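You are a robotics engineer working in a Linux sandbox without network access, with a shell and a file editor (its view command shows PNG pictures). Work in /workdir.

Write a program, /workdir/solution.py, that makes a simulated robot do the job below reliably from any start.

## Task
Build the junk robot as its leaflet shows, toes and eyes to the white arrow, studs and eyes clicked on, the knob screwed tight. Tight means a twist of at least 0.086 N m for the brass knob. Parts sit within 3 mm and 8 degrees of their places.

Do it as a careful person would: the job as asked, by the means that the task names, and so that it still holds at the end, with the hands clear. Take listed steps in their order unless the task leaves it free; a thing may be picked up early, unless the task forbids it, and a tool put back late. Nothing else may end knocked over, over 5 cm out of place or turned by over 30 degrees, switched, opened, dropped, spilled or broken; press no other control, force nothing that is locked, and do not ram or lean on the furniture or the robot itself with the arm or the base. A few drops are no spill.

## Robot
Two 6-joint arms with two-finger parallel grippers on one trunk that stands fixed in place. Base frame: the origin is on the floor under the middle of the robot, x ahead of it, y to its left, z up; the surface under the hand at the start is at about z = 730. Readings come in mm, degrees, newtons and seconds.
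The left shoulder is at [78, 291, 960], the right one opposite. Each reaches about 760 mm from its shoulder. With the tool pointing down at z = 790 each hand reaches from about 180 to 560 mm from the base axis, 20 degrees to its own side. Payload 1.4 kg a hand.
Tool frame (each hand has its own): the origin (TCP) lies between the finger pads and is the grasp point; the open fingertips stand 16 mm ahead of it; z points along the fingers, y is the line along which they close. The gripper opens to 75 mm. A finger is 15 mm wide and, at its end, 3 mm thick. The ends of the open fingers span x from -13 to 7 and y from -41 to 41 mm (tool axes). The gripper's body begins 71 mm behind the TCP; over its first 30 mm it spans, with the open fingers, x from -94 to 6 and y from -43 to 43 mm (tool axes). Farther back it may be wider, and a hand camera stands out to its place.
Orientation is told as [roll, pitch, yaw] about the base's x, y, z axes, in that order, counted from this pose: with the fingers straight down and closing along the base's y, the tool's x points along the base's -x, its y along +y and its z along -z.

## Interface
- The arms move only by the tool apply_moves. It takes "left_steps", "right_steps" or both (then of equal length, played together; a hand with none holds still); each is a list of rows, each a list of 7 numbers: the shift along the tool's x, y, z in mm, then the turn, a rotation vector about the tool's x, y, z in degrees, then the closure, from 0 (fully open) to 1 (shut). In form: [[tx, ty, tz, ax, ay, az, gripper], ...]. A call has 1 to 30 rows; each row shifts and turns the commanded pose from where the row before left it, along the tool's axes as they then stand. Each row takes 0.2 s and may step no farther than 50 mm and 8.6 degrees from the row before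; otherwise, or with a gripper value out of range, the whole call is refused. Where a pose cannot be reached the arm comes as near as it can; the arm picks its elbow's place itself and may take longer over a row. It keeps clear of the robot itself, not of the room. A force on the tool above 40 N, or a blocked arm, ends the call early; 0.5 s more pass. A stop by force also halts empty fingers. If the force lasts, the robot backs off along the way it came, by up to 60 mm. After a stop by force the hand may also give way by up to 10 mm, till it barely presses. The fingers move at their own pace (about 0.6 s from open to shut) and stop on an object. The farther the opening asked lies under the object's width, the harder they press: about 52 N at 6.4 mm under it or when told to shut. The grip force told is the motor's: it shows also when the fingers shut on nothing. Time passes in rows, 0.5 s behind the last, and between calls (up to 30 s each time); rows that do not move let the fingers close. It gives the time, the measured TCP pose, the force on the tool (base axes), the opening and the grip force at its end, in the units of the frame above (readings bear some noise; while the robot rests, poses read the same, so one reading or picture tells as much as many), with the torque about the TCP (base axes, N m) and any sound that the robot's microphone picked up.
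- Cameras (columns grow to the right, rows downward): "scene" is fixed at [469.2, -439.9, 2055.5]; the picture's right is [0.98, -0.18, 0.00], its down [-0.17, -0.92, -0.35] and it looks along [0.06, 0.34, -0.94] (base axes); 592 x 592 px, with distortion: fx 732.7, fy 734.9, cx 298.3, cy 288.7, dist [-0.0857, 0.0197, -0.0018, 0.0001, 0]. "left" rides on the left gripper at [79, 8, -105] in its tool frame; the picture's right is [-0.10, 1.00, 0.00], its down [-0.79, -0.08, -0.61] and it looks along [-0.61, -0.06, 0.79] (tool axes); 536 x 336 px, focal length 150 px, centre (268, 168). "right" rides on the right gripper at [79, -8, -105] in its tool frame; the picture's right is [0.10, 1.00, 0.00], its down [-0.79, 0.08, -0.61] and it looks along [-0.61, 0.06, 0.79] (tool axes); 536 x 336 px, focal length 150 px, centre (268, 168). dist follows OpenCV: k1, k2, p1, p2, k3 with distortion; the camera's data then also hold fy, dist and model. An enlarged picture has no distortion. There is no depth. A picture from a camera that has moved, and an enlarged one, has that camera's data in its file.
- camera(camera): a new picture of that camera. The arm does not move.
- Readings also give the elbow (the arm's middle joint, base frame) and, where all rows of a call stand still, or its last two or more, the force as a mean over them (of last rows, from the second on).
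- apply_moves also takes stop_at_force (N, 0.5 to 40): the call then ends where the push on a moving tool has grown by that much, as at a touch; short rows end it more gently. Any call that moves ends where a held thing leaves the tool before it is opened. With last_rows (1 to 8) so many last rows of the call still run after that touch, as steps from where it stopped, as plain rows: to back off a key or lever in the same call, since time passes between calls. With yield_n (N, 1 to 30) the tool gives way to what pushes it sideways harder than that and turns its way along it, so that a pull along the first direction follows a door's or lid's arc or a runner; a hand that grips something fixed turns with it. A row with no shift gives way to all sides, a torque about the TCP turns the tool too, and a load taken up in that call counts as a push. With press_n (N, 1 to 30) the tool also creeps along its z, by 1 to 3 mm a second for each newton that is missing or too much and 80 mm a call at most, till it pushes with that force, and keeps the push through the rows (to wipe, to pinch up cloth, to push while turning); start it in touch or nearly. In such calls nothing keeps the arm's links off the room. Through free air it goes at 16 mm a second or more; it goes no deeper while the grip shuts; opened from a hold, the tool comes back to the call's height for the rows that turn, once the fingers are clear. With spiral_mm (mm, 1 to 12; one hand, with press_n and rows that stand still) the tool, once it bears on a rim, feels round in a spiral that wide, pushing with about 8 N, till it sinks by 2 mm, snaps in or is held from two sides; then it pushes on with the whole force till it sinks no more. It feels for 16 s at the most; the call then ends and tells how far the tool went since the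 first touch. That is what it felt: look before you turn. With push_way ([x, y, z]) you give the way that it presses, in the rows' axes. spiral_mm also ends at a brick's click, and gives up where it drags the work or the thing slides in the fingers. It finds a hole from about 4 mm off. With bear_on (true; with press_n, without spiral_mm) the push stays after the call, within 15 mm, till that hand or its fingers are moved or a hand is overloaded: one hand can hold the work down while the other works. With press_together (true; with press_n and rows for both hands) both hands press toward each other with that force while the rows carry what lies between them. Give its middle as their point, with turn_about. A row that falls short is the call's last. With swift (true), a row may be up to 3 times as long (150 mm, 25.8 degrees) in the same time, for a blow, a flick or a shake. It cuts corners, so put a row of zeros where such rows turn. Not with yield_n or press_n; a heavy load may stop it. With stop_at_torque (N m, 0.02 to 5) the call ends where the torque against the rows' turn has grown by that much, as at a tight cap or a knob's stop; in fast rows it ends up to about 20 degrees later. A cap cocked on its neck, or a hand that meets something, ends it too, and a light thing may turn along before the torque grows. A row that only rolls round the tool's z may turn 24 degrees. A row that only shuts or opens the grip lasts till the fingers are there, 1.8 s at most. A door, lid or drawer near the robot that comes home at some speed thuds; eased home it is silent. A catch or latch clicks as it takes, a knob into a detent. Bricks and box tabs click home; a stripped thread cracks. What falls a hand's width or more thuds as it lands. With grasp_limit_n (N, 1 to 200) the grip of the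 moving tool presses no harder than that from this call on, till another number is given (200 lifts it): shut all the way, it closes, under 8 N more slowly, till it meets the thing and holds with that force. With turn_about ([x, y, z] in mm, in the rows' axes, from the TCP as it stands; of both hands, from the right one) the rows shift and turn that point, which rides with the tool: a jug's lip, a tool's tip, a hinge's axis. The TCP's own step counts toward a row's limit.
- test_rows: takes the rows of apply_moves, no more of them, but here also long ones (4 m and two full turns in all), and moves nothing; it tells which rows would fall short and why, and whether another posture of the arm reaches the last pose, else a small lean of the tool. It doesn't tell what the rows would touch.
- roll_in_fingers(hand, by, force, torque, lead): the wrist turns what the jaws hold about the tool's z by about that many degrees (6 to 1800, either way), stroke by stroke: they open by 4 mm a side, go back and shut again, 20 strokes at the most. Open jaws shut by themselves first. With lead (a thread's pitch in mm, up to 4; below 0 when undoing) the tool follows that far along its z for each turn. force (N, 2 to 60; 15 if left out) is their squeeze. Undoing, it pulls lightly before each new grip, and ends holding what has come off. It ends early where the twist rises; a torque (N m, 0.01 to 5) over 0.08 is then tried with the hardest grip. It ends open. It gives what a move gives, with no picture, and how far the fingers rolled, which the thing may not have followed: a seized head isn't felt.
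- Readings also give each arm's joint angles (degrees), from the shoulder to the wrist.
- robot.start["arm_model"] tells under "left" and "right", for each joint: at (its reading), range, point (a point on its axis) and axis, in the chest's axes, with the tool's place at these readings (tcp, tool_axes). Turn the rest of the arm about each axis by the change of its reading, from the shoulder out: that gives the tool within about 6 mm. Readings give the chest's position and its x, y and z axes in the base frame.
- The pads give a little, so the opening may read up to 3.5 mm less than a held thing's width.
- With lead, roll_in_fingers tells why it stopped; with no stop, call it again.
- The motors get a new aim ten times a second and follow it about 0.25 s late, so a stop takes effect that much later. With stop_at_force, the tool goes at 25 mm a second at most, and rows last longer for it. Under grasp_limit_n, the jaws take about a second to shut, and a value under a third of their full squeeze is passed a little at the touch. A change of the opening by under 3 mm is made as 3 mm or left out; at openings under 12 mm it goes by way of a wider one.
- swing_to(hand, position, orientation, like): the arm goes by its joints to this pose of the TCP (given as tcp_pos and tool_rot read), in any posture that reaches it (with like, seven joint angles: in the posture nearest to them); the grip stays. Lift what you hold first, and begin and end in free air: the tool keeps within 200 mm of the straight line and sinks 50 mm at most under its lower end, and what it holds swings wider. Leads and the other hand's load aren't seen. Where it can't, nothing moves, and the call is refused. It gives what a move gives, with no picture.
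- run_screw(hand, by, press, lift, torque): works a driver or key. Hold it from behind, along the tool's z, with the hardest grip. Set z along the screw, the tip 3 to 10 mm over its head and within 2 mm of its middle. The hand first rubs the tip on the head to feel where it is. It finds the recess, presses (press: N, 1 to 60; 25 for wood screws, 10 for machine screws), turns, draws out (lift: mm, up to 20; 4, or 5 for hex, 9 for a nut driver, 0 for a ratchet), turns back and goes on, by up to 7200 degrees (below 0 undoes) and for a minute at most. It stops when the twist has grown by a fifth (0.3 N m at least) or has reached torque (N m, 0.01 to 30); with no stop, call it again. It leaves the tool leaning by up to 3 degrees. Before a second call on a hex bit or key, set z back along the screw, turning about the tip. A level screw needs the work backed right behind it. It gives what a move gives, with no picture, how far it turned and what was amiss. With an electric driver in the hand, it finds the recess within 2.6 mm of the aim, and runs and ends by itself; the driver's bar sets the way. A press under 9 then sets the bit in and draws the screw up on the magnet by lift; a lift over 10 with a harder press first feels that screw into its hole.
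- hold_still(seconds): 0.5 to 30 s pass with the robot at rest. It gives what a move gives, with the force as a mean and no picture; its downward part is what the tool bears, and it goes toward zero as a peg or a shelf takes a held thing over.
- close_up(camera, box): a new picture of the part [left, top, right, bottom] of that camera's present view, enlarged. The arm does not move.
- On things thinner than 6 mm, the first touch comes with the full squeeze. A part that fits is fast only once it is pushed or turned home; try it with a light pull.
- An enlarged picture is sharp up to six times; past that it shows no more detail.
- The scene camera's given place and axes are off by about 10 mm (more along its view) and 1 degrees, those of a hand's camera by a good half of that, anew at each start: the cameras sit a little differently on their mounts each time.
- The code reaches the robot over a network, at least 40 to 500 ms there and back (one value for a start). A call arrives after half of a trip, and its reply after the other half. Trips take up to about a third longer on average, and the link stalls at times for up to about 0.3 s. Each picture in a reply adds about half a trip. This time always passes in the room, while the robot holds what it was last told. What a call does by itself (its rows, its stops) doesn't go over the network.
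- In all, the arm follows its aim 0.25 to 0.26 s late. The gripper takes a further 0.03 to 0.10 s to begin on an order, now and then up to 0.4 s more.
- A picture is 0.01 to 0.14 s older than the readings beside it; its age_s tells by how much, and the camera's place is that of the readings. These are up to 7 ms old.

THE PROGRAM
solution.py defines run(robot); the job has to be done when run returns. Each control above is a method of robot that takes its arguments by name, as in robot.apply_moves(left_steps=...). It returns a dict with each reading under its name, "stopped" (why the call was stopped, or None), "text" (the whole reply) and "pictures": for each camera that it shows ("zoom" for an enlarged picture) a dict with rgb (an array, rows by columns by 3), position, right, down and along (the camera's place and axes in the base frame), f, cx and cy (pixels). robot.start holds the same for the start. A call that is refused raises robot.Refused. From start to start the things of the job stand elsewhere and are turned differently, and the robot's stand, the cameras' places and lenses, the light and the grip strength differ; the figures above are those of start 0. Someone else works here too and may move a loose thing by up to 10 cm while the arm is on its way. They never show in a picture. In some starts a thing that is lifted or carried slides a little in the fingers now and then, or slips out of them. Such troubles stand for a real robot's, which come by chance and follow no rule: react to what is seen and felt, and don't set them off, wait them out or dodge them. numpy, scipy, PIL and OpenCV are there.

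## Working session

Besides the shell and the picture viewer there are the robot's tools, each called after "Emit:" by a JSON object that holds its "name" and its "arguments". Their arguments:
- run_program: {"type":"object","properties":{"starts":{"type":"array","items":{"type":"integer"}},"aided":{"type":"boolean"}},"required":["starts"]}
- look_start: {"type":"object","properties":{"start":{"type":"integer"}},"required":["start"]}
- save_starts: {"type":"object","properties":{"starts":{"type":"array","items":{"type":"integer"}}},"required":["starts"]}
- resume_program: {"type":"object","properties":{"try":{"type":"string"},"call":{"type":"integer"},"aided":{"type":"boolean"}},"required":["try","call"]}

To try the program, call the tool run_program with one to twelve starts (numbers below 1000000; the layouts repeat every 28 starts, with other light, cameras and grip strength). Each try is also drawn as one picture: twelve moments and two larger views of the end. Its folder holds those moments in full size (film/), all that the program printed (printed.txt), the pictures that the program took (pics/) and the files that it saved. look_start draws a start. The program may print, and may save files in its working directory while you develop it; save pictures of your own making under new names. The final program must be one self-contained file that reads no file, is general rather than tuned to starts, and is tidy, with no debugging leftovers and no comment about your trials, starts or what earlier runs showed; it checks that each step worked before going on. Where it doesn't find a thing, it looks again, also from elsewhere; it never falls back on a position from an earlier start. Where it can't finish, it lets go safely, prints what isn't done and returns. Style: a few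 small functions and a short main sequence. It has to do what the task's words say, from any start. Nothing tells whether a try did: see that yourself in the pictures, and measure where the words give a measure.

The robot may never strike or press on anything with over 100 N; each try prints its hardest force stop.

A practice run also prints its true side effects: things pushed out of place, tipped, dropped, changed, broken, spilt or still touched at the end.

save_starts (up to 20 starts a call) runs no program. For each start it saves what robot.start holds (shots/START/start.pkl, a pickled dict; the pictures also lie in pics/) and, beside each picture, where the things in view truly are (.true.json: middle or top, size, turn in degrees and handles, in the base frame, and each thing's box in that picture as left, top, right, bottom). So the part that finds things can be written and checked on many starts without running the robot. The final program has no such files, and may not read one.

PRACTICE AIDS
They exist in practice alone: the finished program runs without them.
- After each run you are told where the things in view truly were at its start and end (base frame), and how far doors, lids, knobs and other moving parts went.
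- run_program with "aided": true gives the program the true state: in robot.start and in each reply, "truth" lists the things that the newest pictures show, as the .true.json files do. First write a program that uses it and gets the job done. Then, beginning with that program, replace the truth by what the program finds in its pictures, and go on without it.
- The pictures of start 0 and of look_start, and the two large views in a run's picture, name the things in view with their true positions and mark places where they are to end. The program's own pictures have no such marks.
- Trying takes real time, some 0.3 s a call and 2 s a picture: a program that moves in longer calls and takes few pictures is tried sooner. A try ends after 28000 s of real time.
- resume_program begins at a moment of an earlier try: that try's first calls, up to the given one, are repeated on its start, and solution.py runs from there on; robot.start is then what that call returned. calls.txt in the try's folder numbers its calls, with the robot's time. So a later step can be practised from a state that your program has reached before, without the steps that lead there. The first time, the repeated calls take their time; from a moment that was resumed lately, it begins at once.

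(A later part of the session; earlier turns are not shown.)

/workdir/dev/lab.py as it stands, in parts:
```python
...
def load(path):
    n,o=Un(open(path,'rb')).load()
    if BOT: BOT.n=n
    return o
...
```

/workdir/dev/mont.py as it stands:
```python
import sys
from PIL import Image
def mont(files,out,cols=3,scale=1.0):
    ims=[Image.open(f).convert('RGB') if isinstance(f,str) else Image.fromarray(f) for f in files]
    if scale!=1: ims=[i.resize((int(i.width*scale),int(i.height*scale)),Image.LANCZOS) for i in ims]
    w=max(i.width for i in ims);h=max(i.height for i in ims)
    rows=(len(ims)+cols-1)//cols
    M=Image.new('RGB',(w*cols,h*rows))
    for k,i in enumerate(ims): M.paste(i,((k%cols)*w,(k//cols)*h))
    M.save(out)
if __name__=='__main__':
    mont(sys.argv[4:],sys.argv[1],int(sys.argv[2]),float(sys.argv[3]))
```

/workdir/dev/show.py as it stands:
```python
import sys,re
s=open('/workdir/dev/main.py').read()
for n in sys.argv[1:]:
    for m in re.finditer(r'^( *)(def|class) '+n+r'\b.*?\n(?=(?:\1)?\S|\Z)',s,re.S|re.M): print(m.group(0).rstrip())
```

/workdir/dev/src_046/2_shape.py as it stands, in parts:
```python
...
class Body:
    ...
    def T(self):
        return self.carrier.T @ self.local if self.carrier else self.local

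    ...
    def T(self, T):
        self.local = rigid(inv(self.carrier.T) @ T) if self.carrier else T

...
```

```bash
cd /workdir; ls runs/046_start315/film; awk 'NR>=1' runs/046_start315/calls.txt | sed -n 60,260p | cut -c1-170
```

```text
00_0s.png
01_57s.png
02_130s.png
03_220s.png
04_379s.png
05_589s.png
06_903s.png
07_1117s.png
08_1378s.png
09_1702s.png
10_2218s.png
11_2711s.png
60 113.3 s apply_moves
61 113.5 s close_up
62 117.3 s apply_moves
63 117.5 s close_up
64 121.8 s apply_moves
65 122.0 s close_up
66 124.4 s apply_moves
67 124.6 s close_up
68 130.3 s apply_moves
69 130.6 s close_up
70 133.7 s apply_moves
71 133.8 s close_up
72 137.3 s apply_moves
73 137.5 s close_up
74 142.1 s apply_moves
75 142.3 s close_up
76 145.2 s apply_moves
77 145.4 s close_up
78 148.6 s apply_moves
79 148.8 s close_up
80 150.0 s swing_to
81 151.0 s swing_to
82 157.8 s apply_moves
83 159.8 s apply_moves
84 159.9 s close_up
85 160.2 s close_up
86 160.5 s close_up
87 160.8 s close_up
88 161.1 s close_up
89 161.5 s close_up
90 161.8 s close_up
91 162.1 s close_up
92 173.1 s apply_moves
93 176.2 s apply_moves
94 176.4 s close_up
95 176.8 s close_up
96 182.1 s apply_moves
97 182.3 s close_up
98 182.8 s close_up
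99 191.7 s apply_moves
100 193.0 s apply_moves
101 193.2 s close_up
102 193.6 s close_up
103 200.9 s apply_moves
104 201.1 s close_up
105 201.4 s close_up
106 206.1 s apply_moves
107 206.3 s close_up
108 206.7 s close_up
109 213.4 s apply_moves
110 213.6 s close_up
111 213.9 s close_up
112 219.8 s apply_moves
113 220.1 s close_up
114 220.4 s close_up
115 226.1 s apply_moves
116 226.3 s close_up
117 226.7 s close_up
118 236.3 s apply_moves
119 238.6 s apply_moves
120 238.8 s close_up
121 239.3 s close_up
122 244.7 s apply_moves
123 244.9 s close_up
124 245.6 s close_up
125 255.4 s apply_moves
126 255.8 s close_up
127 256.2 s close_up
128 262.2 s apply_moves
129 262.4 s close_up
130 262.7 s close_up
131 267.0 s apply_moves
132 267.2 s close_up
133 267.6 s close_up
134 273.6 s apply_moves
135 273.8 s close_up
136 274.2 s close_up
137 278.1 s apply_moves
138 278.3 s close_up
139 278.7 s close_up
140 289.4 s apply_moves
141 289.6 s close_up
142 290.1 s close_up
143 293.8 s apply_moves
144 294.1 s close_up
145 294.4 s close_up
146 304.4 s apply_moves
147 305.2 s apply_moves
148 305.4 s close_up
149 305.8 s close_up
150 325.1 s apply_moves
151 326.3 s apply_moves
152 326.5 s close_up
153 326.9 s close_up
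154 330.8 s apply_moves
155 331.0 s close_up
156 331.4 s close_up
157 332.2 s close_up
158 332.6 s close_up
159 337.9 s apply_moves
160 338.2 s close_up
161 338.6 s close_up
162 346.4 s apply_moves
163 346.7 s close_up
164 347.1 s close_up
165 352.3 s apply_moves
166 352.5 s close_up
167 352.9 s close_up
168 357.3 s apply_moves
169 357.6 s close_up
170 358.0 s close_up
171 362.7 s apply_moves
172 362.9 s close_up
173 363.3 s close_up
174 379.0 s apply_moves
175 379.2 s close_up
176 379.7 s close_up
177 384.9 s apply_moves
178 385.1 s close_up
179 385.4 s close_up
180 388.2 s apply_moves
181 388.4 s close_up
182 388.8 s close_up
183 389.3 s close_up
184 389.7 s close_up
185 390.7 s swing_to
186 391.6 s swing_to
187 401.7 s apply_moves
188 406.1 s apply_moves
189 410.5 s apply_moves
190 412.2 s apply_moves
191 412.4 s close_up
192 412.8 s close_up
193 414.8 s apply_moves
194 415.0 s close_up
195 416.8 s apply_moves
196 417.9 s apply_moves
197 419.0 s apply_moves
198 420.1 s apply_moves
199 421.3 s apply_moves
200 422.4 s apply_moves
201 423.5 s apply_moves
202 425.1 s apply_moves
203 427.4 s apply_moves
204 427.6 s close_up
205 430.9 s apply_moves
206 436.2 s apply_moves
207 438.1 s apply_moves
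208 445.5 s apply_moves
209 447.1 s apply_moves
210 447.3 s close_up
211 447.6 s close_up
212 448.0 s close_up
213 448.5 s close_up
214 448.8 s close_up
215 450.1 s apply_moves
216 451.2 s apply_moves
217 452.4 s apply_moves
218 453.5 s apply_moves
219 454.6 s apply_moves
220 455.7 s apply_moves
221 456.8 s apply_moves
222 457.9 s apply_moves
223 458.1 s close_up
224 458.4 s close_up
225 459.7 s apply_moves
226 460.9 s apply_moves
227 461.1 s close_up
228 461.4 s close_up
229 464.2 s apply_moves
230 464.4 s close_up
231 464.7 s close_up
232 467.2 s apply_moves
233 467.4 s close_up
234 467.7 s close_up
235 471.3 s apply_moves
236 471.5 s close_up
237 471.8 s close_up
238 473.1 s apply_moves
239 476.3 s apply_moves
240 482.1 s apply_moves
241 482.2 s close_up
242 482.7 s close_up
243 483.4 s close_up
244 483.8 s close_up
245 485.6 s swing_to
246 486.5 s swing_to
247 488.9 s apply_moves
248 492.6 s apply_moves
249 494.9 s apply_moves
250 495.1 s close_up
251 495.5 s close_up
252 497.5 s apply_moves
253 497.7 s close_up
254 499.5 s apply_moves
255 500.6 s apply_moves
256 501.8 s apply_moves
257 503.6 s apply_moves
258 505.9 s apply_moves
259 506.1 s close_up
260 510.1 s apply_moves
```

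```bash
cd /workdir/runs/046_start315; python3 - <<'E'
import json,glob,os
for f in sorted(glob.glob('pics/*.json'),key=lambda f:int(os.path.basename(f).split('_')[0])):
    n=int(os.path.basename(f).split('_')[0])
    if 80<n<420:
        d=json.load(open(f))
        if n<84: print(d)
        print(os.path.basename(f), d.get('camera'), [round(x) for x in d.get('position',[0,0,0])])
E
```

```text
{'position': [248.0, 94.5, 944.3], 'right': [0.2604, 0.963, -0.07], 'down': [0.4349, -0.0523, 0.899], 'along': [0.862, -0.2646, -0.4324], 'f': 260.1, 'cx': 259.3, 'cy': 265.5, 'age_s': 0.041}
081_zoom.json None [248, 94, 944]
{'position': [242.1, 91.1, 944.9], 'right': [0.2004, 0.9792, -0.0324], 'down': [0.6239, -0.102, 0.7748], 'along': [0.7553, -0.1755, -0.6314], 'f': 207.5, 'cx': 261.1, 'cy': 233.3, 'age_s': 0.028}
083_zoom.json None [242, 91, 945]
086_zoom.json None [380, -205, 876]
088_zoom.json None [282, -49, 922]
091_zoom.json None [396, -157, 1025]
093_zoom.json None [249, -4, 842]
096_zoom.json None [232, 82, 938]
098_zoom.json None [305, 38, 980]
104_zoom.json None [-207, 141, 1376]
105_zoom.json None [-207, 141, 1376]
106_zoom.json None [-207, 141, 1376]
107_zoom.json None [-207, 141, 1376]
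108_zoom.json None [-207, 141, 1376]
109_zoom.json None [-207, 141, 1376]
110_zoom.json None [-207, 141, 1376]
111_zoom.json None [-207, 141, 1376]
115_zoom.json None [454, 131, 918]
116_zoom.json None [454, 131, 918]
118_zoom.json None [470, 275, 880]
120_zoom.json None [470, 275, 880]
124_zoom.json None [316, -124, 892]
125_zoom.json None [316, -124, 892]
127_zoom.json None [250, 29, 899]
128_zoom.json None [250, 29, 899]
131_zoom.json None [541, 194, 888]
132_zoom.json None [541, 194, 888]
134_zoom.json None [527, 61, 953]
135_zoom.json None [527, 61, 953]
138_zoom.json None [471, -59, 871]
139_zoom.json None [471, -59, 871]
141_zoom.json None [643, -200, 914]
142_zoom.json None [643, -200, 914]
146_zoom.json None [368, 148, 893]
147_zoom.json None [368, 147, 893]
149_zoom.json None [251, 58, 899]
150_zoom.json None [251, 58, 899]
153_zoom.json None [236, 246, 920]
154_zoom.json None [236, 246, 920]
156_zoom.json None [300, 252, 923]
157_zoom.json None [300, 252, 923]
159_zoom.json None [233, 106, 874]
160_zoom.json None [233, 106, 874]
163_zoom.json None [423, -189, 907]
164_zoom.json None [423, -189, 907]
166_zoom.json None [352, -99, 879]
167_zoom.json None [352, -99, 879]
170_zoom.json None [282, -159, 945]
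171_zoom.json None [282, -159, 945]
173_zoom.json None [364, -242, 886]
174_zoom.json None [364, -242, 886]
178_zoom.json None [314, 461, 915]
179_zoom.json None [314, 461, 915]
183_zoom.json None [228, 84, 883]
184_zoom.json None [228, 84, 883]
186_zoom.json None [426, -85, 877]
187_zoom.json None [426, -85, 877]
188_zoom.json None [426, -85, 877]
189_zoom.json None [426, -85, 877]
191_zoom.json None [430, -258, 901]
192_zoom.json None [430, -258, 901]
195_zoom.json None [290, 379, 897]
196_zoom.json None [290, 379, 897]
198_zoom.json None [427, 71, 905]
199_zoom.json None [427, 71, 905]
201_zoom.json None [349, -47, 893]
202_zoom.json None [349, -47, 893]
204_zoom.json None [366, 167, 899]
205_zoom.json None [367, 168, 899]
208_zoom.json None [426, 286, 902]
209_zoom.json None [426, 286, 902]
211_zoom.json None [519, 31, 853]
212_zoom.json None [519, 31, 853]
214_zoom.json None [492, 225, 883]
215_zoom.json None [492, 225, 883]
216_zoom.json None [492, 225, 883]
217_zoom.json None [492, 225, 883]
225_zoom.json None [334, 30, 876]
226_zoom.json None [334, 30, 876]
228_zoom.json None [337, 31, 860]
239_zoom.json None [335, 31, 876]
246_zoom.json None [352, 233, 916]
247_zoom.json None [318, -101, 882]
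248_zoom.json None [352, 233, 916]
249_zoom.json None [352, 233, 916]
250_zoom.json None [318, -101, 882]
259_zoom.json None [354, 228, 916]
260_zoom.json None [318, -100, 882]
263_zoom.json None [354, 228, 916]
264_zoom.json None [318, -100, 882]
266_zoom.json None [352, 229, 903]
267_zoom.json None [318, -100, 882]
269_zoom.json None [346, 225, 881]
270_zoom.json None [319, -100, 882]
273_zoom.json None [347, 226, 833]
274_zoom.json None [319, -100, 882]
278_zoom.json None [315, 192, 852]
279_zoom.json None [315, 192, 852]
280_zoom.json None [319, -100, 883]
281_zoom.json None [319, -100, 883]
287_zoom.json None [445, 253, 888]
288_zoom.json None [445, 253, 888]
291_zoom.json None [443, 253, 871]
297_zoom.json None [443, 252, 885]
300_zoom.json None [287, 352, 873]
301_zoom.json None [287, 352, 874]
305_zoom.json None [286, 353, 900]
310_zoom.json None [289, 262, 917]
311_zoom.json None [289, 262, 917]
314_zoom.json None [289, 262, 917]
331_zoom.json None [-207, 141, 1376]
332_zoom.json None [-207, 141, 1376]
333_zoom.json None [-207, 141, 1376]
334_zoom.json None [-207, 141, 1376]
335_zoom.json None [-207, 141, 1376]
336_zoom.json None [-207, 141, 1376]
337_zoom.json None [-207, 141, 1376]
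338_zoom.json None [-207, 141, 1376]
341_zoom.json None [208, 60, 896]
342_zoom.json None [208, 60, 896]
344_zoom.json None [381, 106, 925]
345_zoom.json None [381, 106, 925]
352_zoom.json None [276, 258, 888]
353_zoom.json None [276, 258, 888]
355_zoom.json None [275, 258, 872]
361_zoom.json None [274, 258, 890]
368_zoom.json None [495, 144, 972]
369_zoom.json None [546, -180, 893]
370_zoom.json None [495, 144, 972]
371_zoom.json None [496, 144, 972]
372_zoom.json None [546, -180, 893]
385_zoom.json None [498, 144, 973]
386_zoom.json None [546, -180, 893]
390_zoom.json None [498, 145, 973]
391_zoom.json None [546, -180, 893]
394_zoom.json None [498, 145, 974]
395_zoom.json None [547, -180, 893]
397_zoom.json None [499, 144, 951]
398_zoom.json None [547, -180, 894]
400_zoom.json None [497, 145, 932]
401_zoom.json None [547, -180, 894]
403_zoom.json None [497, 144, 878]
404_zoom.json None [547, -180, 894]
409_zoom.json None [298, 61, 863]
410_zoom.json None [298, 61, 863]
412_zoom.json None [429, 76, 942]
413_zoom.json None [429, 76, 942]
```

```bash
cd /workdir/dev; python3 mont.py ../tmp/f315.png 3 0.9 ../runs/046_start315/film/0[0-8]*.png; python3 -c "
from PIL import Image; print(Image.open('../tmp/f315.png').size)"
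```

```text
(1728, 1080)
```

View /workdir/tmp/f315.png

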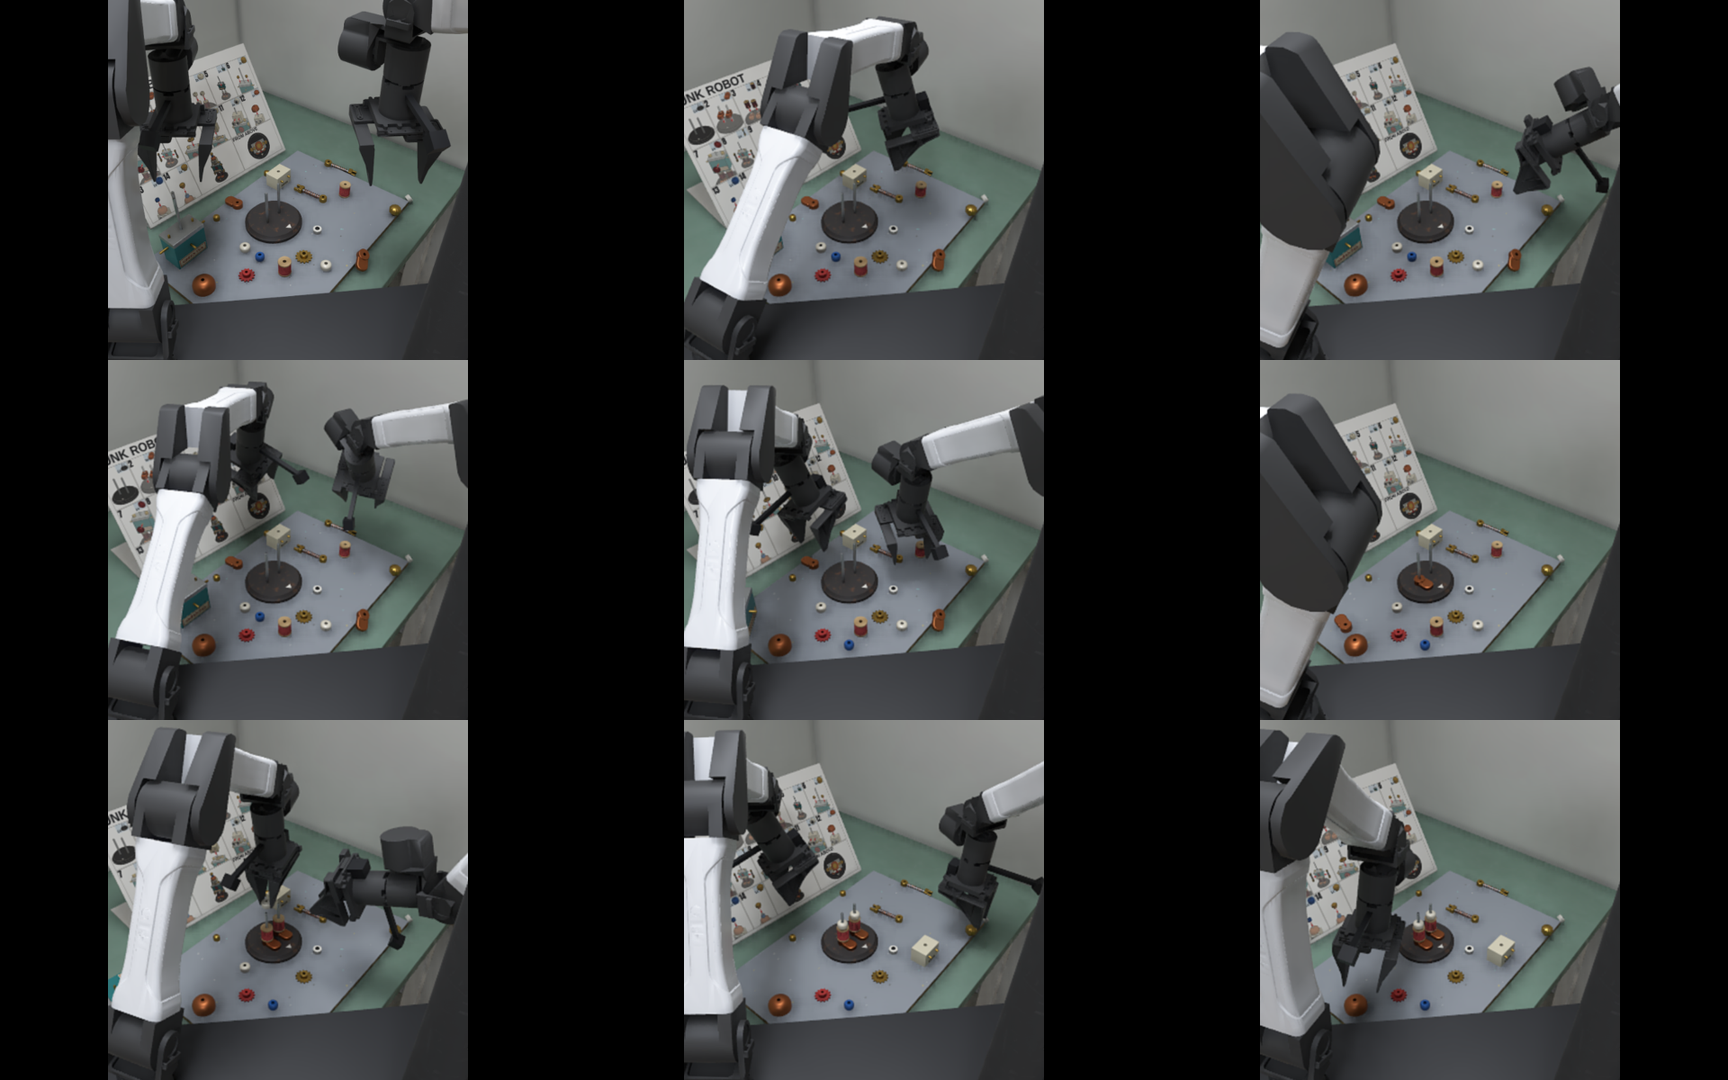

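```bash
cd /workdir/dev; P=../runs/046_start315/pics; python3 mont.py ../tmp/g315.png 5 0.62 $P/153_zoom.png $P/156_zoom.png $P/157_zoom.png $P/178_zoom.png $P/179_zoom.png $P/183_zoom.png $P/195_zoom.png $P/196_zoom.png $P/198_zoom.png $P/204_zoom.png $P/208_zoom.png $P/214_zoom.png $P/300_zoom.png $P/310_zoom.png $P/314_zoom.png; python3 -c "
from PIL import Image; print(Image.open('../tmp/g315.png').size)"; ls $P | grep -E "^(1[0-9][0-9]|2[0-2][0-9])_" | grep png | tr '\n' ' '
```

```text
(1660, 624)
104_zoom.png 105_zoom.png 106_zoom.png 107_zoom.png 108_zoom.png 109_zoom.png 110_zoom.png 111_zoom.png 115_zoom.png 116_zoom.png 118_zoom.png 120_zoom.png 124_zoom.png 125_zoom.png 127_zoom.png 128_zoom.png 131_zoom.png 132_zoom.png 134_zoom.png 135_zoom.png 138_zoom.png 139_zoom.png 141_zoom.png 142_zoom.png 146_zoom.png 147_zoom.png 149_zoom.png 150_zoom.png 153_zoom.png 154_zoom.png 156_zoom.png 157_zoom.png 159_zoom.png 160_zoom.png 163_zoom.png 164_zoom.png 166_zoom.png 167_zoom.png 170_zoom.png 171_zoom.png 173_zoom.png 174_zoom.png 178_zoom.png 179_zoom.png 183_zoom.png 184_zoom.png 186_zoom.png 187_zoom.png 188_zoom.png 189_zoom.png 191_zoom.png 192_zoom.png 195_zoom.png 196_zoom.png 198_zoom.png 199_zoom.png 201_zoom.png 202_zoom.png 204_zoom.png 205_zoom.png 208_zoom.png 209_zoom.png 211_zoom.png 212_zoom.png 214_zoom.png 215_zoom.png 216_zoom.png 217_zoom.png 225_zoom.png 226_zoom.png 228_zoom.png 
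```

View /workdir/tmp/g315.png

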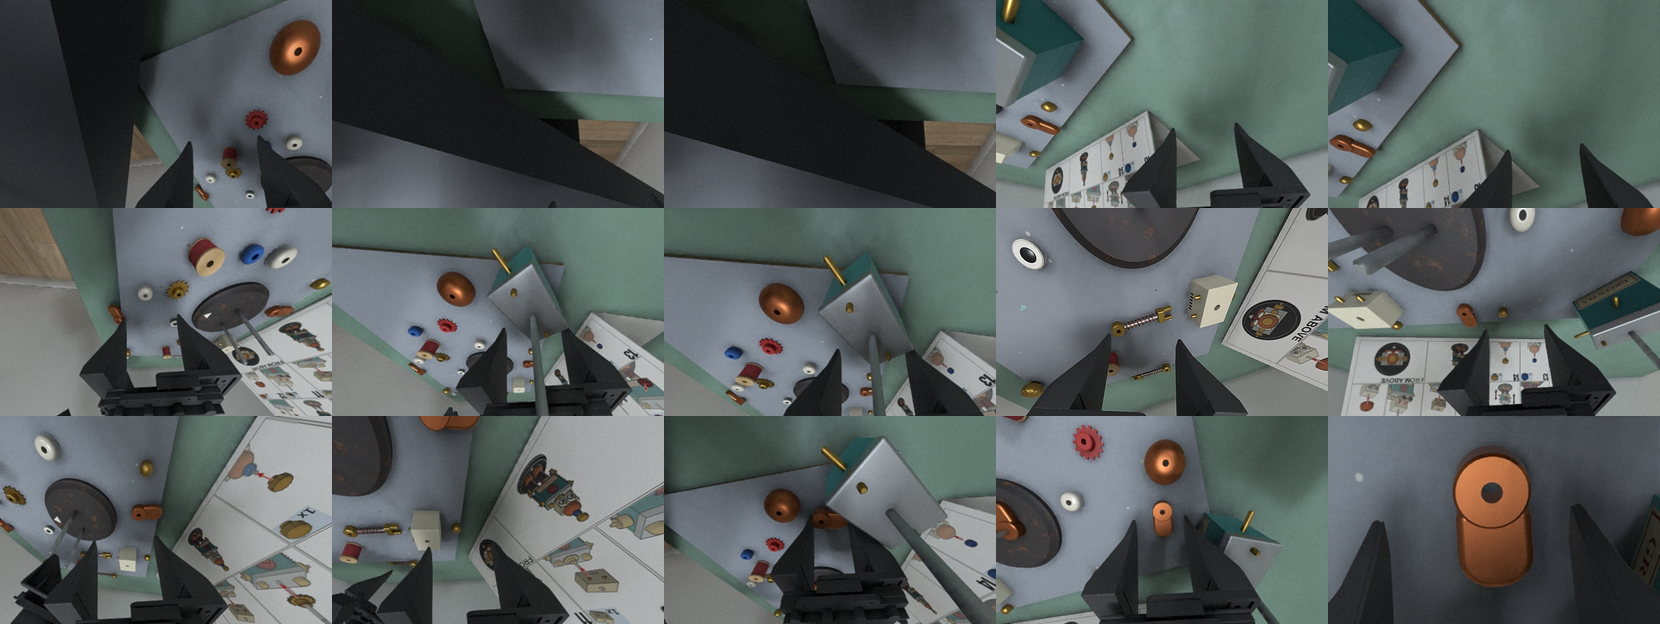

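```bash
cd /workdir/dev; cat > ../tmp/proj315.py <<'E'
import json,numpy as np,cv2
from PIL import Image
import sys
sys.path.insert(0,'/workdir/dev')
from mont import mont
P='/workdir/runs/046_start315/pics/'
def box(c,yaw,sx,sy,z0,z1):
    a=np.radians(yaw);u=np.array([np.cos(a),np.sin(a),0]);v=np.array([-np.sin(a),np.cos(a),0])
    pts=[np.array([c[0],c[1],z])+i*sx*u+j*sy*v for z in(z0,z1) for i,j in((-1,-1),(1,-1),(1,1),(-1,1))]
    e=[(0,1),(1,2),(2,3),(3,0),(4,5),(5,6),(6,7),(7,4),(0,4),(1,5),(2,6),(3,7)]
    return [(pts[i],pts[j]) for i,j in e]
segs=box((368,298),-45,37,22,742,812)+[(np.array([368,298,812.]),np.array([368,298,906.]))]
segs+=box((281,259),-45,18,18,742,742)+box((339,151),-45,9,9,742,742)+box((300,179),-45,9,9,742,742)+box((439,117),-45,45,45,742,742)
ims=[]
for n in (178,183,195,204,278,300,305,310,352):
    d=json.load(open(P+f'{n:03d}_zoom.json'));im=np.array(Image.open(P+f'{n:03d}_zoom.png').convert('RGB'))
    R=np.array([d['right'],d['down'],d['along']]);p=np.array(d['position'])
    for a,b in segs:
        pts=np.linspace(a,b,10);c=(pts-p)@R.T
        c=c[c[:,2]>5]
        if len(c)>1:
            uv=c[:,:2]/c[:,2:]*d['f']+[d['cx'],d['cy']]
            cv2.polylines(im,[np.clip(uv,-5000,5000).astype(np.int32)],False,(255,255,0),1)
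    cv2.putText(im,str(n),(5,20),0,0.7,(255,0,255),2)
    ims.append(im)
mont(ims,'/workdir/tmp/g315.png',3,1.0)
E
python3 ../tmp/proj315.py
```

```text
(no output)
```

View /workdir/tmp/g315.png

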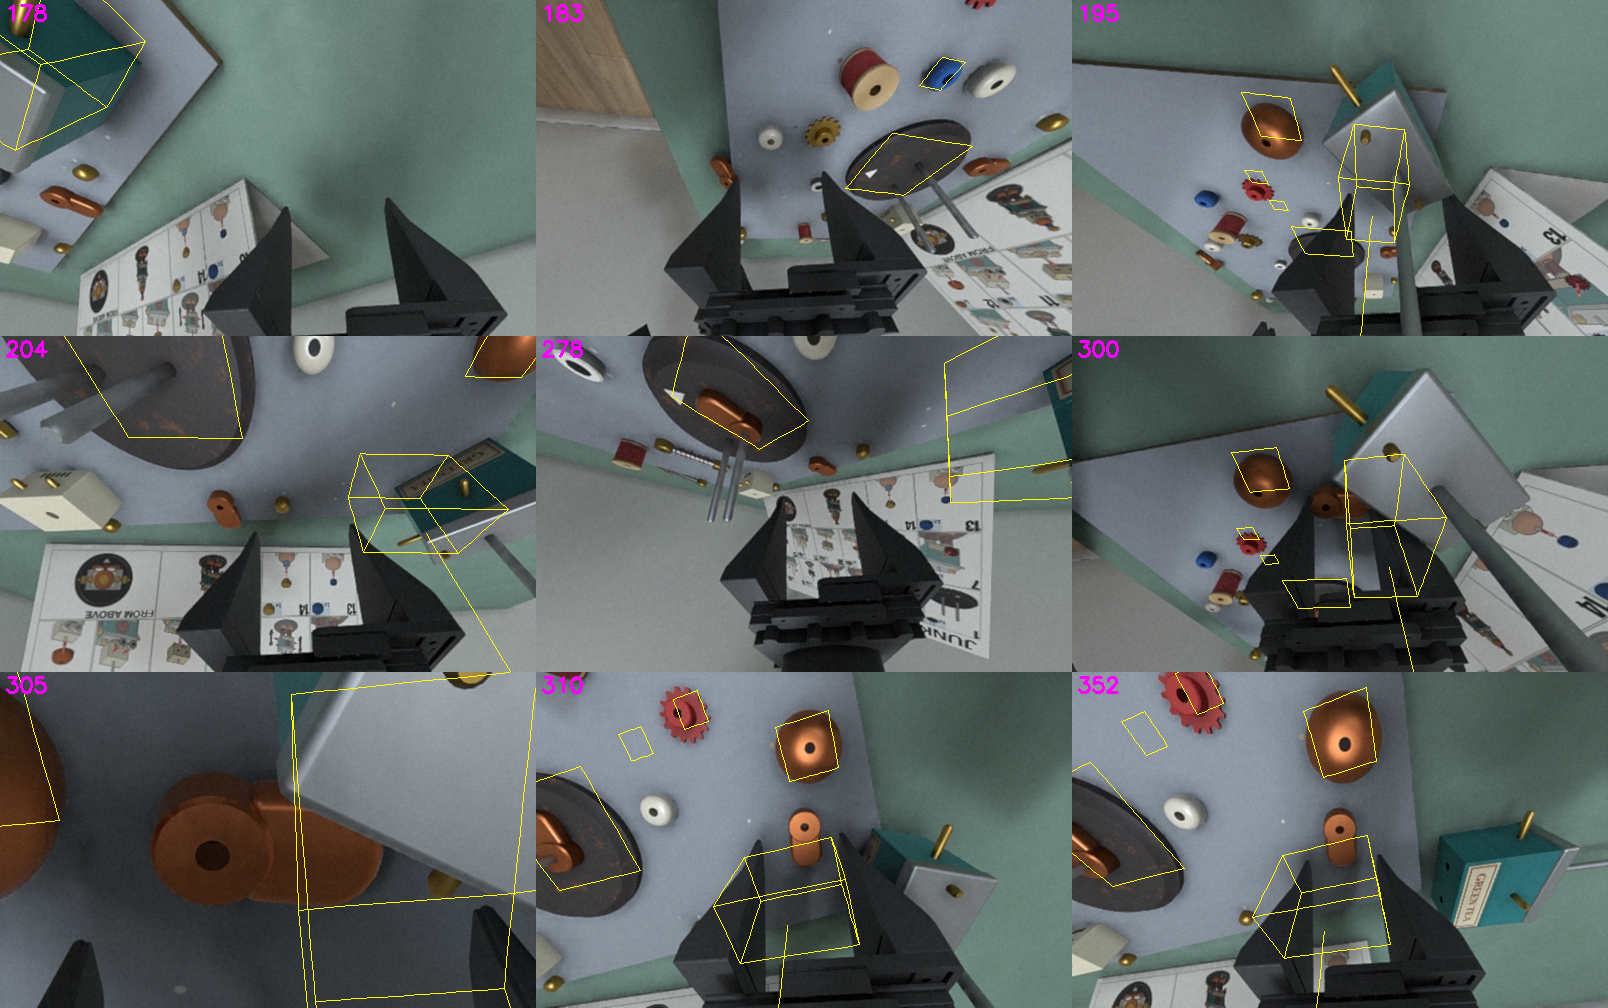

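```bash
cd /workdir/dev; cat > ../tmp/geo315.py <<'E'
import json,numpy as np
np.set_printoptions(precision=0,suppress=True)
P='/workdir/runs/046_start315/pics/'
def tool(n,side):
    d=json.load(open(P+f'{n:03d}_zoom.json'))
    s=1 if side=='l' else -1
    Rc=np.array([[-.1*s,1,0],[-.79,-.08*s,-.61],[-.61,-.06*s,.79]])
    R=np.array([d['right'],d['down'],d['along']])
    Rt=R.T@Rc
    p=np.array(d['position'])-Rt@np.array([79,8*s,-105])
    return Rt,p,np.array(d['position'])
for n in (153,156,159,178,183,195,204,208,287,300):
    R,p,c=tool(n,'l')
    print(n,'cam',c,'tcp',p,'z',np.round(R[:,2],2).tolist(),'x',np.round(R[:,0],2).tolist())
    for name,q in (('rod top',[368,298,906]),('rod mid',[368,298,860]),('lid',[368,298,812])):
        print('     ',name,'in tool',R.T@(np.array(q)-p))
E
python3 ../tmp/geo315.py; python3 show.py viewpoint examine look_round 2>/dev/null | head -220
```

```text
153 cam [236. 246. 920.] tcp [262. 161. 823.] z [-0.14, -0.16, -0.98] x [-0.6, 0.8, -0.05]
      rod top in tool [  43.  146. -117.]
      rod mid in tool [ 45. 155. -72.]
      lid in tool [ 47. 165. -25.]
156 cam [300. 252. 923.] tcp [228. 142. 908.] z [-0.36, -0.63, -0.69] x [0.34, 0.61, -0.73]
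      rod top in tool [ 142.   45. -147.]
      rod mid in tool [ 176.   45. -115.]
      lid in tool [210.  46. -82.]
159 cam [233. 106. 874.] tcp [254. -13. 821.] z [0.08, -0.48, -0.87] x [-0.26, 0.84, -0.49]
      rod top in tool [ 189.  187. -214.]
      rod mid in tool [ 212.  190. -174.]
      lid in tool [ 235.  193. -132.]
178 cam [314. 461. 915.] tcp [410. 478. 827.] z [0.19, 0.01, -0.98] x [-0.94, -0.3, -0.18]
      rod top in tool [  79. -164.  -88.]
      rod mid in tool [  87. -162.  -42.]
      lid in tool [  96. -159.    5.]
183 cam [228.  84. 883.] tcp [314.  20. 805.] z [0.22, -0.18, -0.96] x [-0.84, 0.48, -0.28]
      rod top in tool [  58.  263. -135.]
      rod mid in tool [ 71. 265. -91.]
      lid in tool [ 85. 267. -45.]
195 cam [290. 379. 897.] tcp [366. 316. 810.] z [0.14, -0.14, -0.98] x [-0.83, 0.53, -0.2]
      rod top in tool [-30. -18. -91.]
      rod mid in tool [-21. -16. -46.]
      lid in tool [-12. -14.   1.]
204 cam [366. 167. 899.] tcp [438. 239. 815.] z [0.16, 0.16, -0.97] x [-0.61, -0.77, -0.22]
      rod top in tool [-23.  89. -90.]
      rod mid in tool [-13.  90. -46.]
      lid in tool [-2. 92.  1.]
208 cam [426. 286. 902.] tcp [486. 193. 830.] z [0.06, -0.37, -0.93] x [-0.74, 0.61, -0.29]
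      rod top in tool [ 129.  -24. -116.]
      rod mid in tool [143. -13. -74.]
      lid in tool [157.  -1. -29.]
287 cam [445. 253. 888.] tcp [510. 202. 785.] z [0.0, -0.04, -1.0] x [-0.87, 0.5, -0.02]
      rod top in tool [ 168.    8. -125.]
      rod mid in tool [169.  10. -79.]
      lid in tool [171.  12. -31.]
300 cam [287. 352. 873.] tcp [335. 284. 771.] z [-0.01, -0.05, -1.0] x [-0.69, 0.72, -0.03]
      rod top in tool [ -17.   28. -135.]
      rod mid in tool [-16.  30. -89.]
      lid in tool [-14.  32. -42.]
def viewpoint(cell, arm, point, across, screens, work, steep=False):
    """The worth of the best posture for seeing a point square to a direction, from above if steep; and that posture."""
    spots, obstacles = point + 7 * np.vstack([EYE, -EYE, 0 * X]), cell.obstacles(arm) + work
    best = -np.inf, None
    for n in range(4000):
        if n > 300 and best[0] > 0.95 + 0.4 * steep * (2 * any(across) - 1) - n / 2500:
            break
        bearing = heading(point - arm.shoulder) + RANDOM.uniform(-1.2, 1.2)
        aside, distance = rot(Z * bearing) @ Y * RANDOM.uniform(-0.4, 0.4), RANDOM.uniform(150, 300 + 160 * (n > 600))
        q = aiming(arm, point + aside * distance, distance, bearing, *RANDOM.uniform([-10, 5], [95, 35]) * DEG) if n else arm.q
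        if n > 200 and n % 3 == 0 and best[1] is not None:
            q = best[1] + RANDOM.normal(0, [4, 5, 5, 7, 9, 20]) * DEG
        camera = arm.tool(q) @ arm.mount
        if n and leeway(q) < 0 or min(arm.tool(q)[2, 3], camera[2, 3]) < BOARD_LEVEL + (65 if n else 55):
            continue
        sight = point - camera[:3, 3]
        worth = min(np.sin(angle(sight, across)), 0.85) + steep * min(-unit(sight)[2], 0.85) - norm(sight) / 400
        worth -= 0.2 + 0.15 * arm.strain(arm.tool(q)) if n else 0
        if worth + 1 > best[0] and angle(sight, camera[:3, 2]) < 40 * DEG:
            worth += visible(camera[:3, 3], spots, screens + arm.bodies(q)).mean()
            if worth > best[0] and clearance(arm.bodies(q), obstacles, 20) >= (20 if n else 13):
                best = worth, q
    return best
def examine(cell, part):
    """Look at a part from two sides to settle how it lies, and whether it is what it was taken for."""
    guess, views = Body(part.shape, part.T), []
    for _ in range(2):
        part.T = guess.T
        views.append(look_at(cell, guess.centre, 1.3 * part.shape.radius + 14, part, views))
    part.T = None
    score, body = identify(cell, views, guess)
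    log("examined", part.shape.name, score, body.centre, body.centre - guess.centre)
    snap("exam", cell, views, [body])
    if score < 0.28 or body.shape is not part.shape:
        cell.phantoms.append(guess)
    if score >= 0.28:
        turn_right_way(views, body, cell.resting())
        alike = [p for p in [part, *cell.parts] if p.shape is body.shape and not p.carrier]
        part = min(alike, key=lambda p: (p.T is not None, p.sure))
        part.T, part.sure = levelled(cell, body), True
def look_round(cell, wanted):
    """Bring what is known of the loose parts up to date, searching with the hands while a wanted kind is missing."""
    for view in searching(cell):
        for _ in range(4):
            recognise(cell, view)
            for part in cell.loose():
                if part.T is not None and not part.sure:
                    with suppress(Blocked):
                        examine(cell, part)
        cell.changed = False
        if not any(p.T is None and p.shape in wanted for p in cell.parts):
            return
```

```bash
cd /workdir/dev; grep -n "phantoms" src/*.py; python3 show.py obstacles loose recognise identify look_at searching survey 2>/dev/null; grep -n "^def \|^class " src/8_find.py
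```

```text
src/7_cell.py:27:        self.seats, self.phantoms, self.changed, self.patience = leaflet(self), [], False, 40
src/8_find.py:199:            taken = cell.resting() + [p for p in cell.phantoms if p.shape is body.shape]
src/9b_skill.py:70:        cell.phantoms.append(guess)
src/9b_skill.py:90:    view, cell.phantoms = survey(cell), []
    def obstacles(self, arm, *but):
        return [arm.trunk] + self.fixed + self.resting(*but)
    def loose(self, *kinds):
        return [p for p in self.resting(self.stand) if not p.carrier and p.shape in (kinds or [p.shape])]
def recognise(cell, view):
    """Give a pose to each part that has none and that shows in a picture."""
    for large in (True, False):
        kinds = [k for k in dict.fromkeys(p.shape for p in cell.parts if p.T is None) if (k.radius > 30) == large]
        for score, body in sorted(proposals(cell, view, kinds, cell.screens()) if kinds else [], key=lambda f: -f[0]):
            lost = [p for p in cell.parts if p.T is None and p.shape is body.shape]
            taken = cell.resting() + [p for p in cell.phantoms if p.shape is body.shape]
            if lost and score > 0.3 and not any(overlap(body, p) for p in taken):
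                if body.shape is STAND:
                    try_all_turns(view, body, cell.screens())
                turn_right_way([view], body, cell.screens())
                as_laid_out = body.T[2, 2] > 0.9999 and not on_edge(cell, body) and not cell.arms[0].sightings
                lost[0].T, lost[0].sure = body.T, score > 0.5 and as_laid_out
                log("found", body.shape.name, score, body.centre, np.arccos(body.T[2, 2].clip(-1, 1)) / DEG, lost[0].sure)
def identify(cell, views, guess):
    """The score and the posed kind of part that best explain what two pictures show where a guess lies."""
    def refined(body):
        second = copy(views[1])
        second.camera = copy(second.camera)
        for doubt, reaches in ((1, (30, 10, 5)), (0.5, (8, 4, 3))):
            free = {body: doubt * spread(2, 120 / body.shape.radius), second.camera: doubt * spread(0.7, 0.1)}
            score = fit([views[0], second], [body], free, screens, reaches)[0]
        return score * (0.6 + 0.4 * colour_match([views[0], second], body, screens)), body

    screens = cell.resting() + [cell.board]
    alike = [k for k in dict.fromkeys(p.shape for p in cell.parts if not p.carrier) if 0.6 < k.radius / guess.shape.radius < 1.6]
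    rivals = [body for _, body in proposals(cell, views[0], alike, screens)
              if overlap(body, guess) or body.shape is guess.shape and norm(body.centre - guess.centre) < 25]
    trials = [refined(body) for body in rivals + [copy(guess)]]
    for attempt in range(50):
        trials.sort(key=lambda t: -t[0])
        if trials[0][0] > 0.7 - 0.006 * attempt:
            break
        body = copy(trials[RANDOM.integers(min(3, len(trials)))][1])
        flip = [0 * X, X, Y, Z][attempt % 4] * np.pi
        body.T = body.T @ about(body.shape.centre, flip) @ about(body.shape.centre, RANDOM.normal(0, 0.25, 3))
        trials.append(refined(body))
    log("  tried", attempt, [(b.shape.name[-4:], round(float(s), 2), int(angle(b.T[:3, 2], Z) / DEG)) for s, b in trials[:12:2]])
    return max(trials, key=lambda t: t[0])
def look_at(cell, point, radius, part=None, earlier=()):
    """A picture of a place by the hand that sees it best, from another side than an earlier one. Its camera is a copy."""
    loose, screens = not (part and part.carrier), cell.resting(part) + [cell.board]
    across = point - earlier[0].camera.T[:3, 3] if earlier else 0 * Z if loose else part.T[:3, 2]
    choices = [(*viewpoint(cell, arm, point, across, screens + other.bodies(), other.whole(), loose), arm)
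               for arm, other in (cell.arms, cell.arms[::-1])]
    _, q, arm = max(choices, key=lambda c: c[0])
    if q is None:
        raise Blocked("a part lies where no hand can look at it")
    travel(cell, arm, q)
    locate_hand(cell, arm, point)
    view = arm.camera.view(point, radius)
    view.camera = copy(view.camera)
    return view
def searching(cell):
    """Pictures of the table: the scene camera's, then the hands', beginning where the first shows least."""
    park(cell)
    view, cell.phantoms = survey(cell), []
    notice_changes(cell, view)
    spots = [[x, y, 0] for y in (-110, 70, -200, 200) for x in (-240, -80, 80, 240)]
    spots = apply(cell.board.T, spots + RANDOM.uniform(-30, 30, (len(spots), 3)) * [1, 1, 0])
    shown = [visible(cell.scene.T[:3, 3], spot + box((-40, 40), (-40, 40), (8,)), cell.screens()).mean() for spot in spots]
    yield view
    for n in np.argsort(np.add(shown, np.linspace(0, 0.6, len(spots)))):
        with suppress(Blocked):
            yield look_at(cell, spots[n], 110)
def survey(cell):
    """One sharp picture of the board and its surroundings, joined from enlarged ones."""
    camera = cell.scene
    spots = camera.pixels(apply(cell.board.T, [[x, y, z] for x in range(-380, 400, 20) for y in range(-220, 240, 20)
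                                               for z in (0, 100 * (abs(x) < 260 and abs(y) < 170))]))
    spots = spots[((spots > 0) & (spots < camera.size)).all(1)]
    side = max(camera.data["f"] * 250 / norm(cell.board.centre - camera.T[:3, 3]), camera.size[0] / 6.2)
    tiles = [camera.zoom(spots.min(0) + (n + 0.5) * side, side * 0.53) for n in np.unique((spots - spots.min(0)) // side, axis=0)]
    f = min(t.f for t in tiles)
    middle = np.max([t.middle * f / t.f for t in tiles], 0)
    size = (middle + np.max([(t.size - t.middle) * f / t.f for t in tiles], 0)).astype(int)
    rgb = np.zeros((*size[::-1], 3), np.uint8)
    for t in tiles:
        warp = np.c_[np.eye(2) * f / t.f, middle - t.middle * f / t.f]
        cv2.warpAffine(t.rgb, warp, size, rgb, cv2.INTER_LINEAR, cv2.BORDER_TRANSPARENT)
    return View({"rgb": rgb, "f": f, "cx": middle[0] + 0.5, "cy": middle[1] + 0.5}, camera)
3:def ground(cell, points):
9:def beyond_board(cell, points):
14:def ray(view, pixels):
19:def settle(cell, body, eye):
27:def paint(view, bodies, canvas, values=None, corner=0, scale=1):
38:def ways_to_lie(cell, kind, place):
48:def best_guesses(cell, view, maps, kind, frame):
81:def colour_maps(cell, view, kinds, screens):
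96:def credit(views, body, screens, edge_score):
102:def marks_shown(views, body, screens):
118:def pupil_shown(views, body, screens):
129:def heel_shown(views, body, screens):
144:def turn_right_way(views, body, screens):
158:def try_all_turns(view, body, screens):
167:def proposals(cell, view, kinds, screens):
188:def overlap(a, b):
193:def recognise(cell, view):
209:def on_edge(cell, body):
213:def notice_changes(cell, view):
228:def notice_turning(cell, view):
243:def survey(cell):
261:def greenness(colours):
266:def find_board(cell, picture):
288:def find_easel(cell, view):
299:def balance(cell, view):
304:def align_scene(cell):
```

```bash
cd /workdir/dev; P=../runs/046_start315/pics; python3 mont.py ../tmp/g315.png 4 0.75 $P/10[4-9]_zoom.png $P/11[01]_zoom.png; python3 mont.py ../tmp/h315.png 6 0.5 $(for n in 115 116 118 120 124 125 127 128 131 132 134 135 138 139 141 142 146 147 149 150 153 154 156 157 159 160 163 164 166 167 170 171 173 174 178 179 183 184 186 187 191 192 195 196 198 199 201 202; do echo $P/${n}_zoom.png; done)
```

```text
(no output)
```

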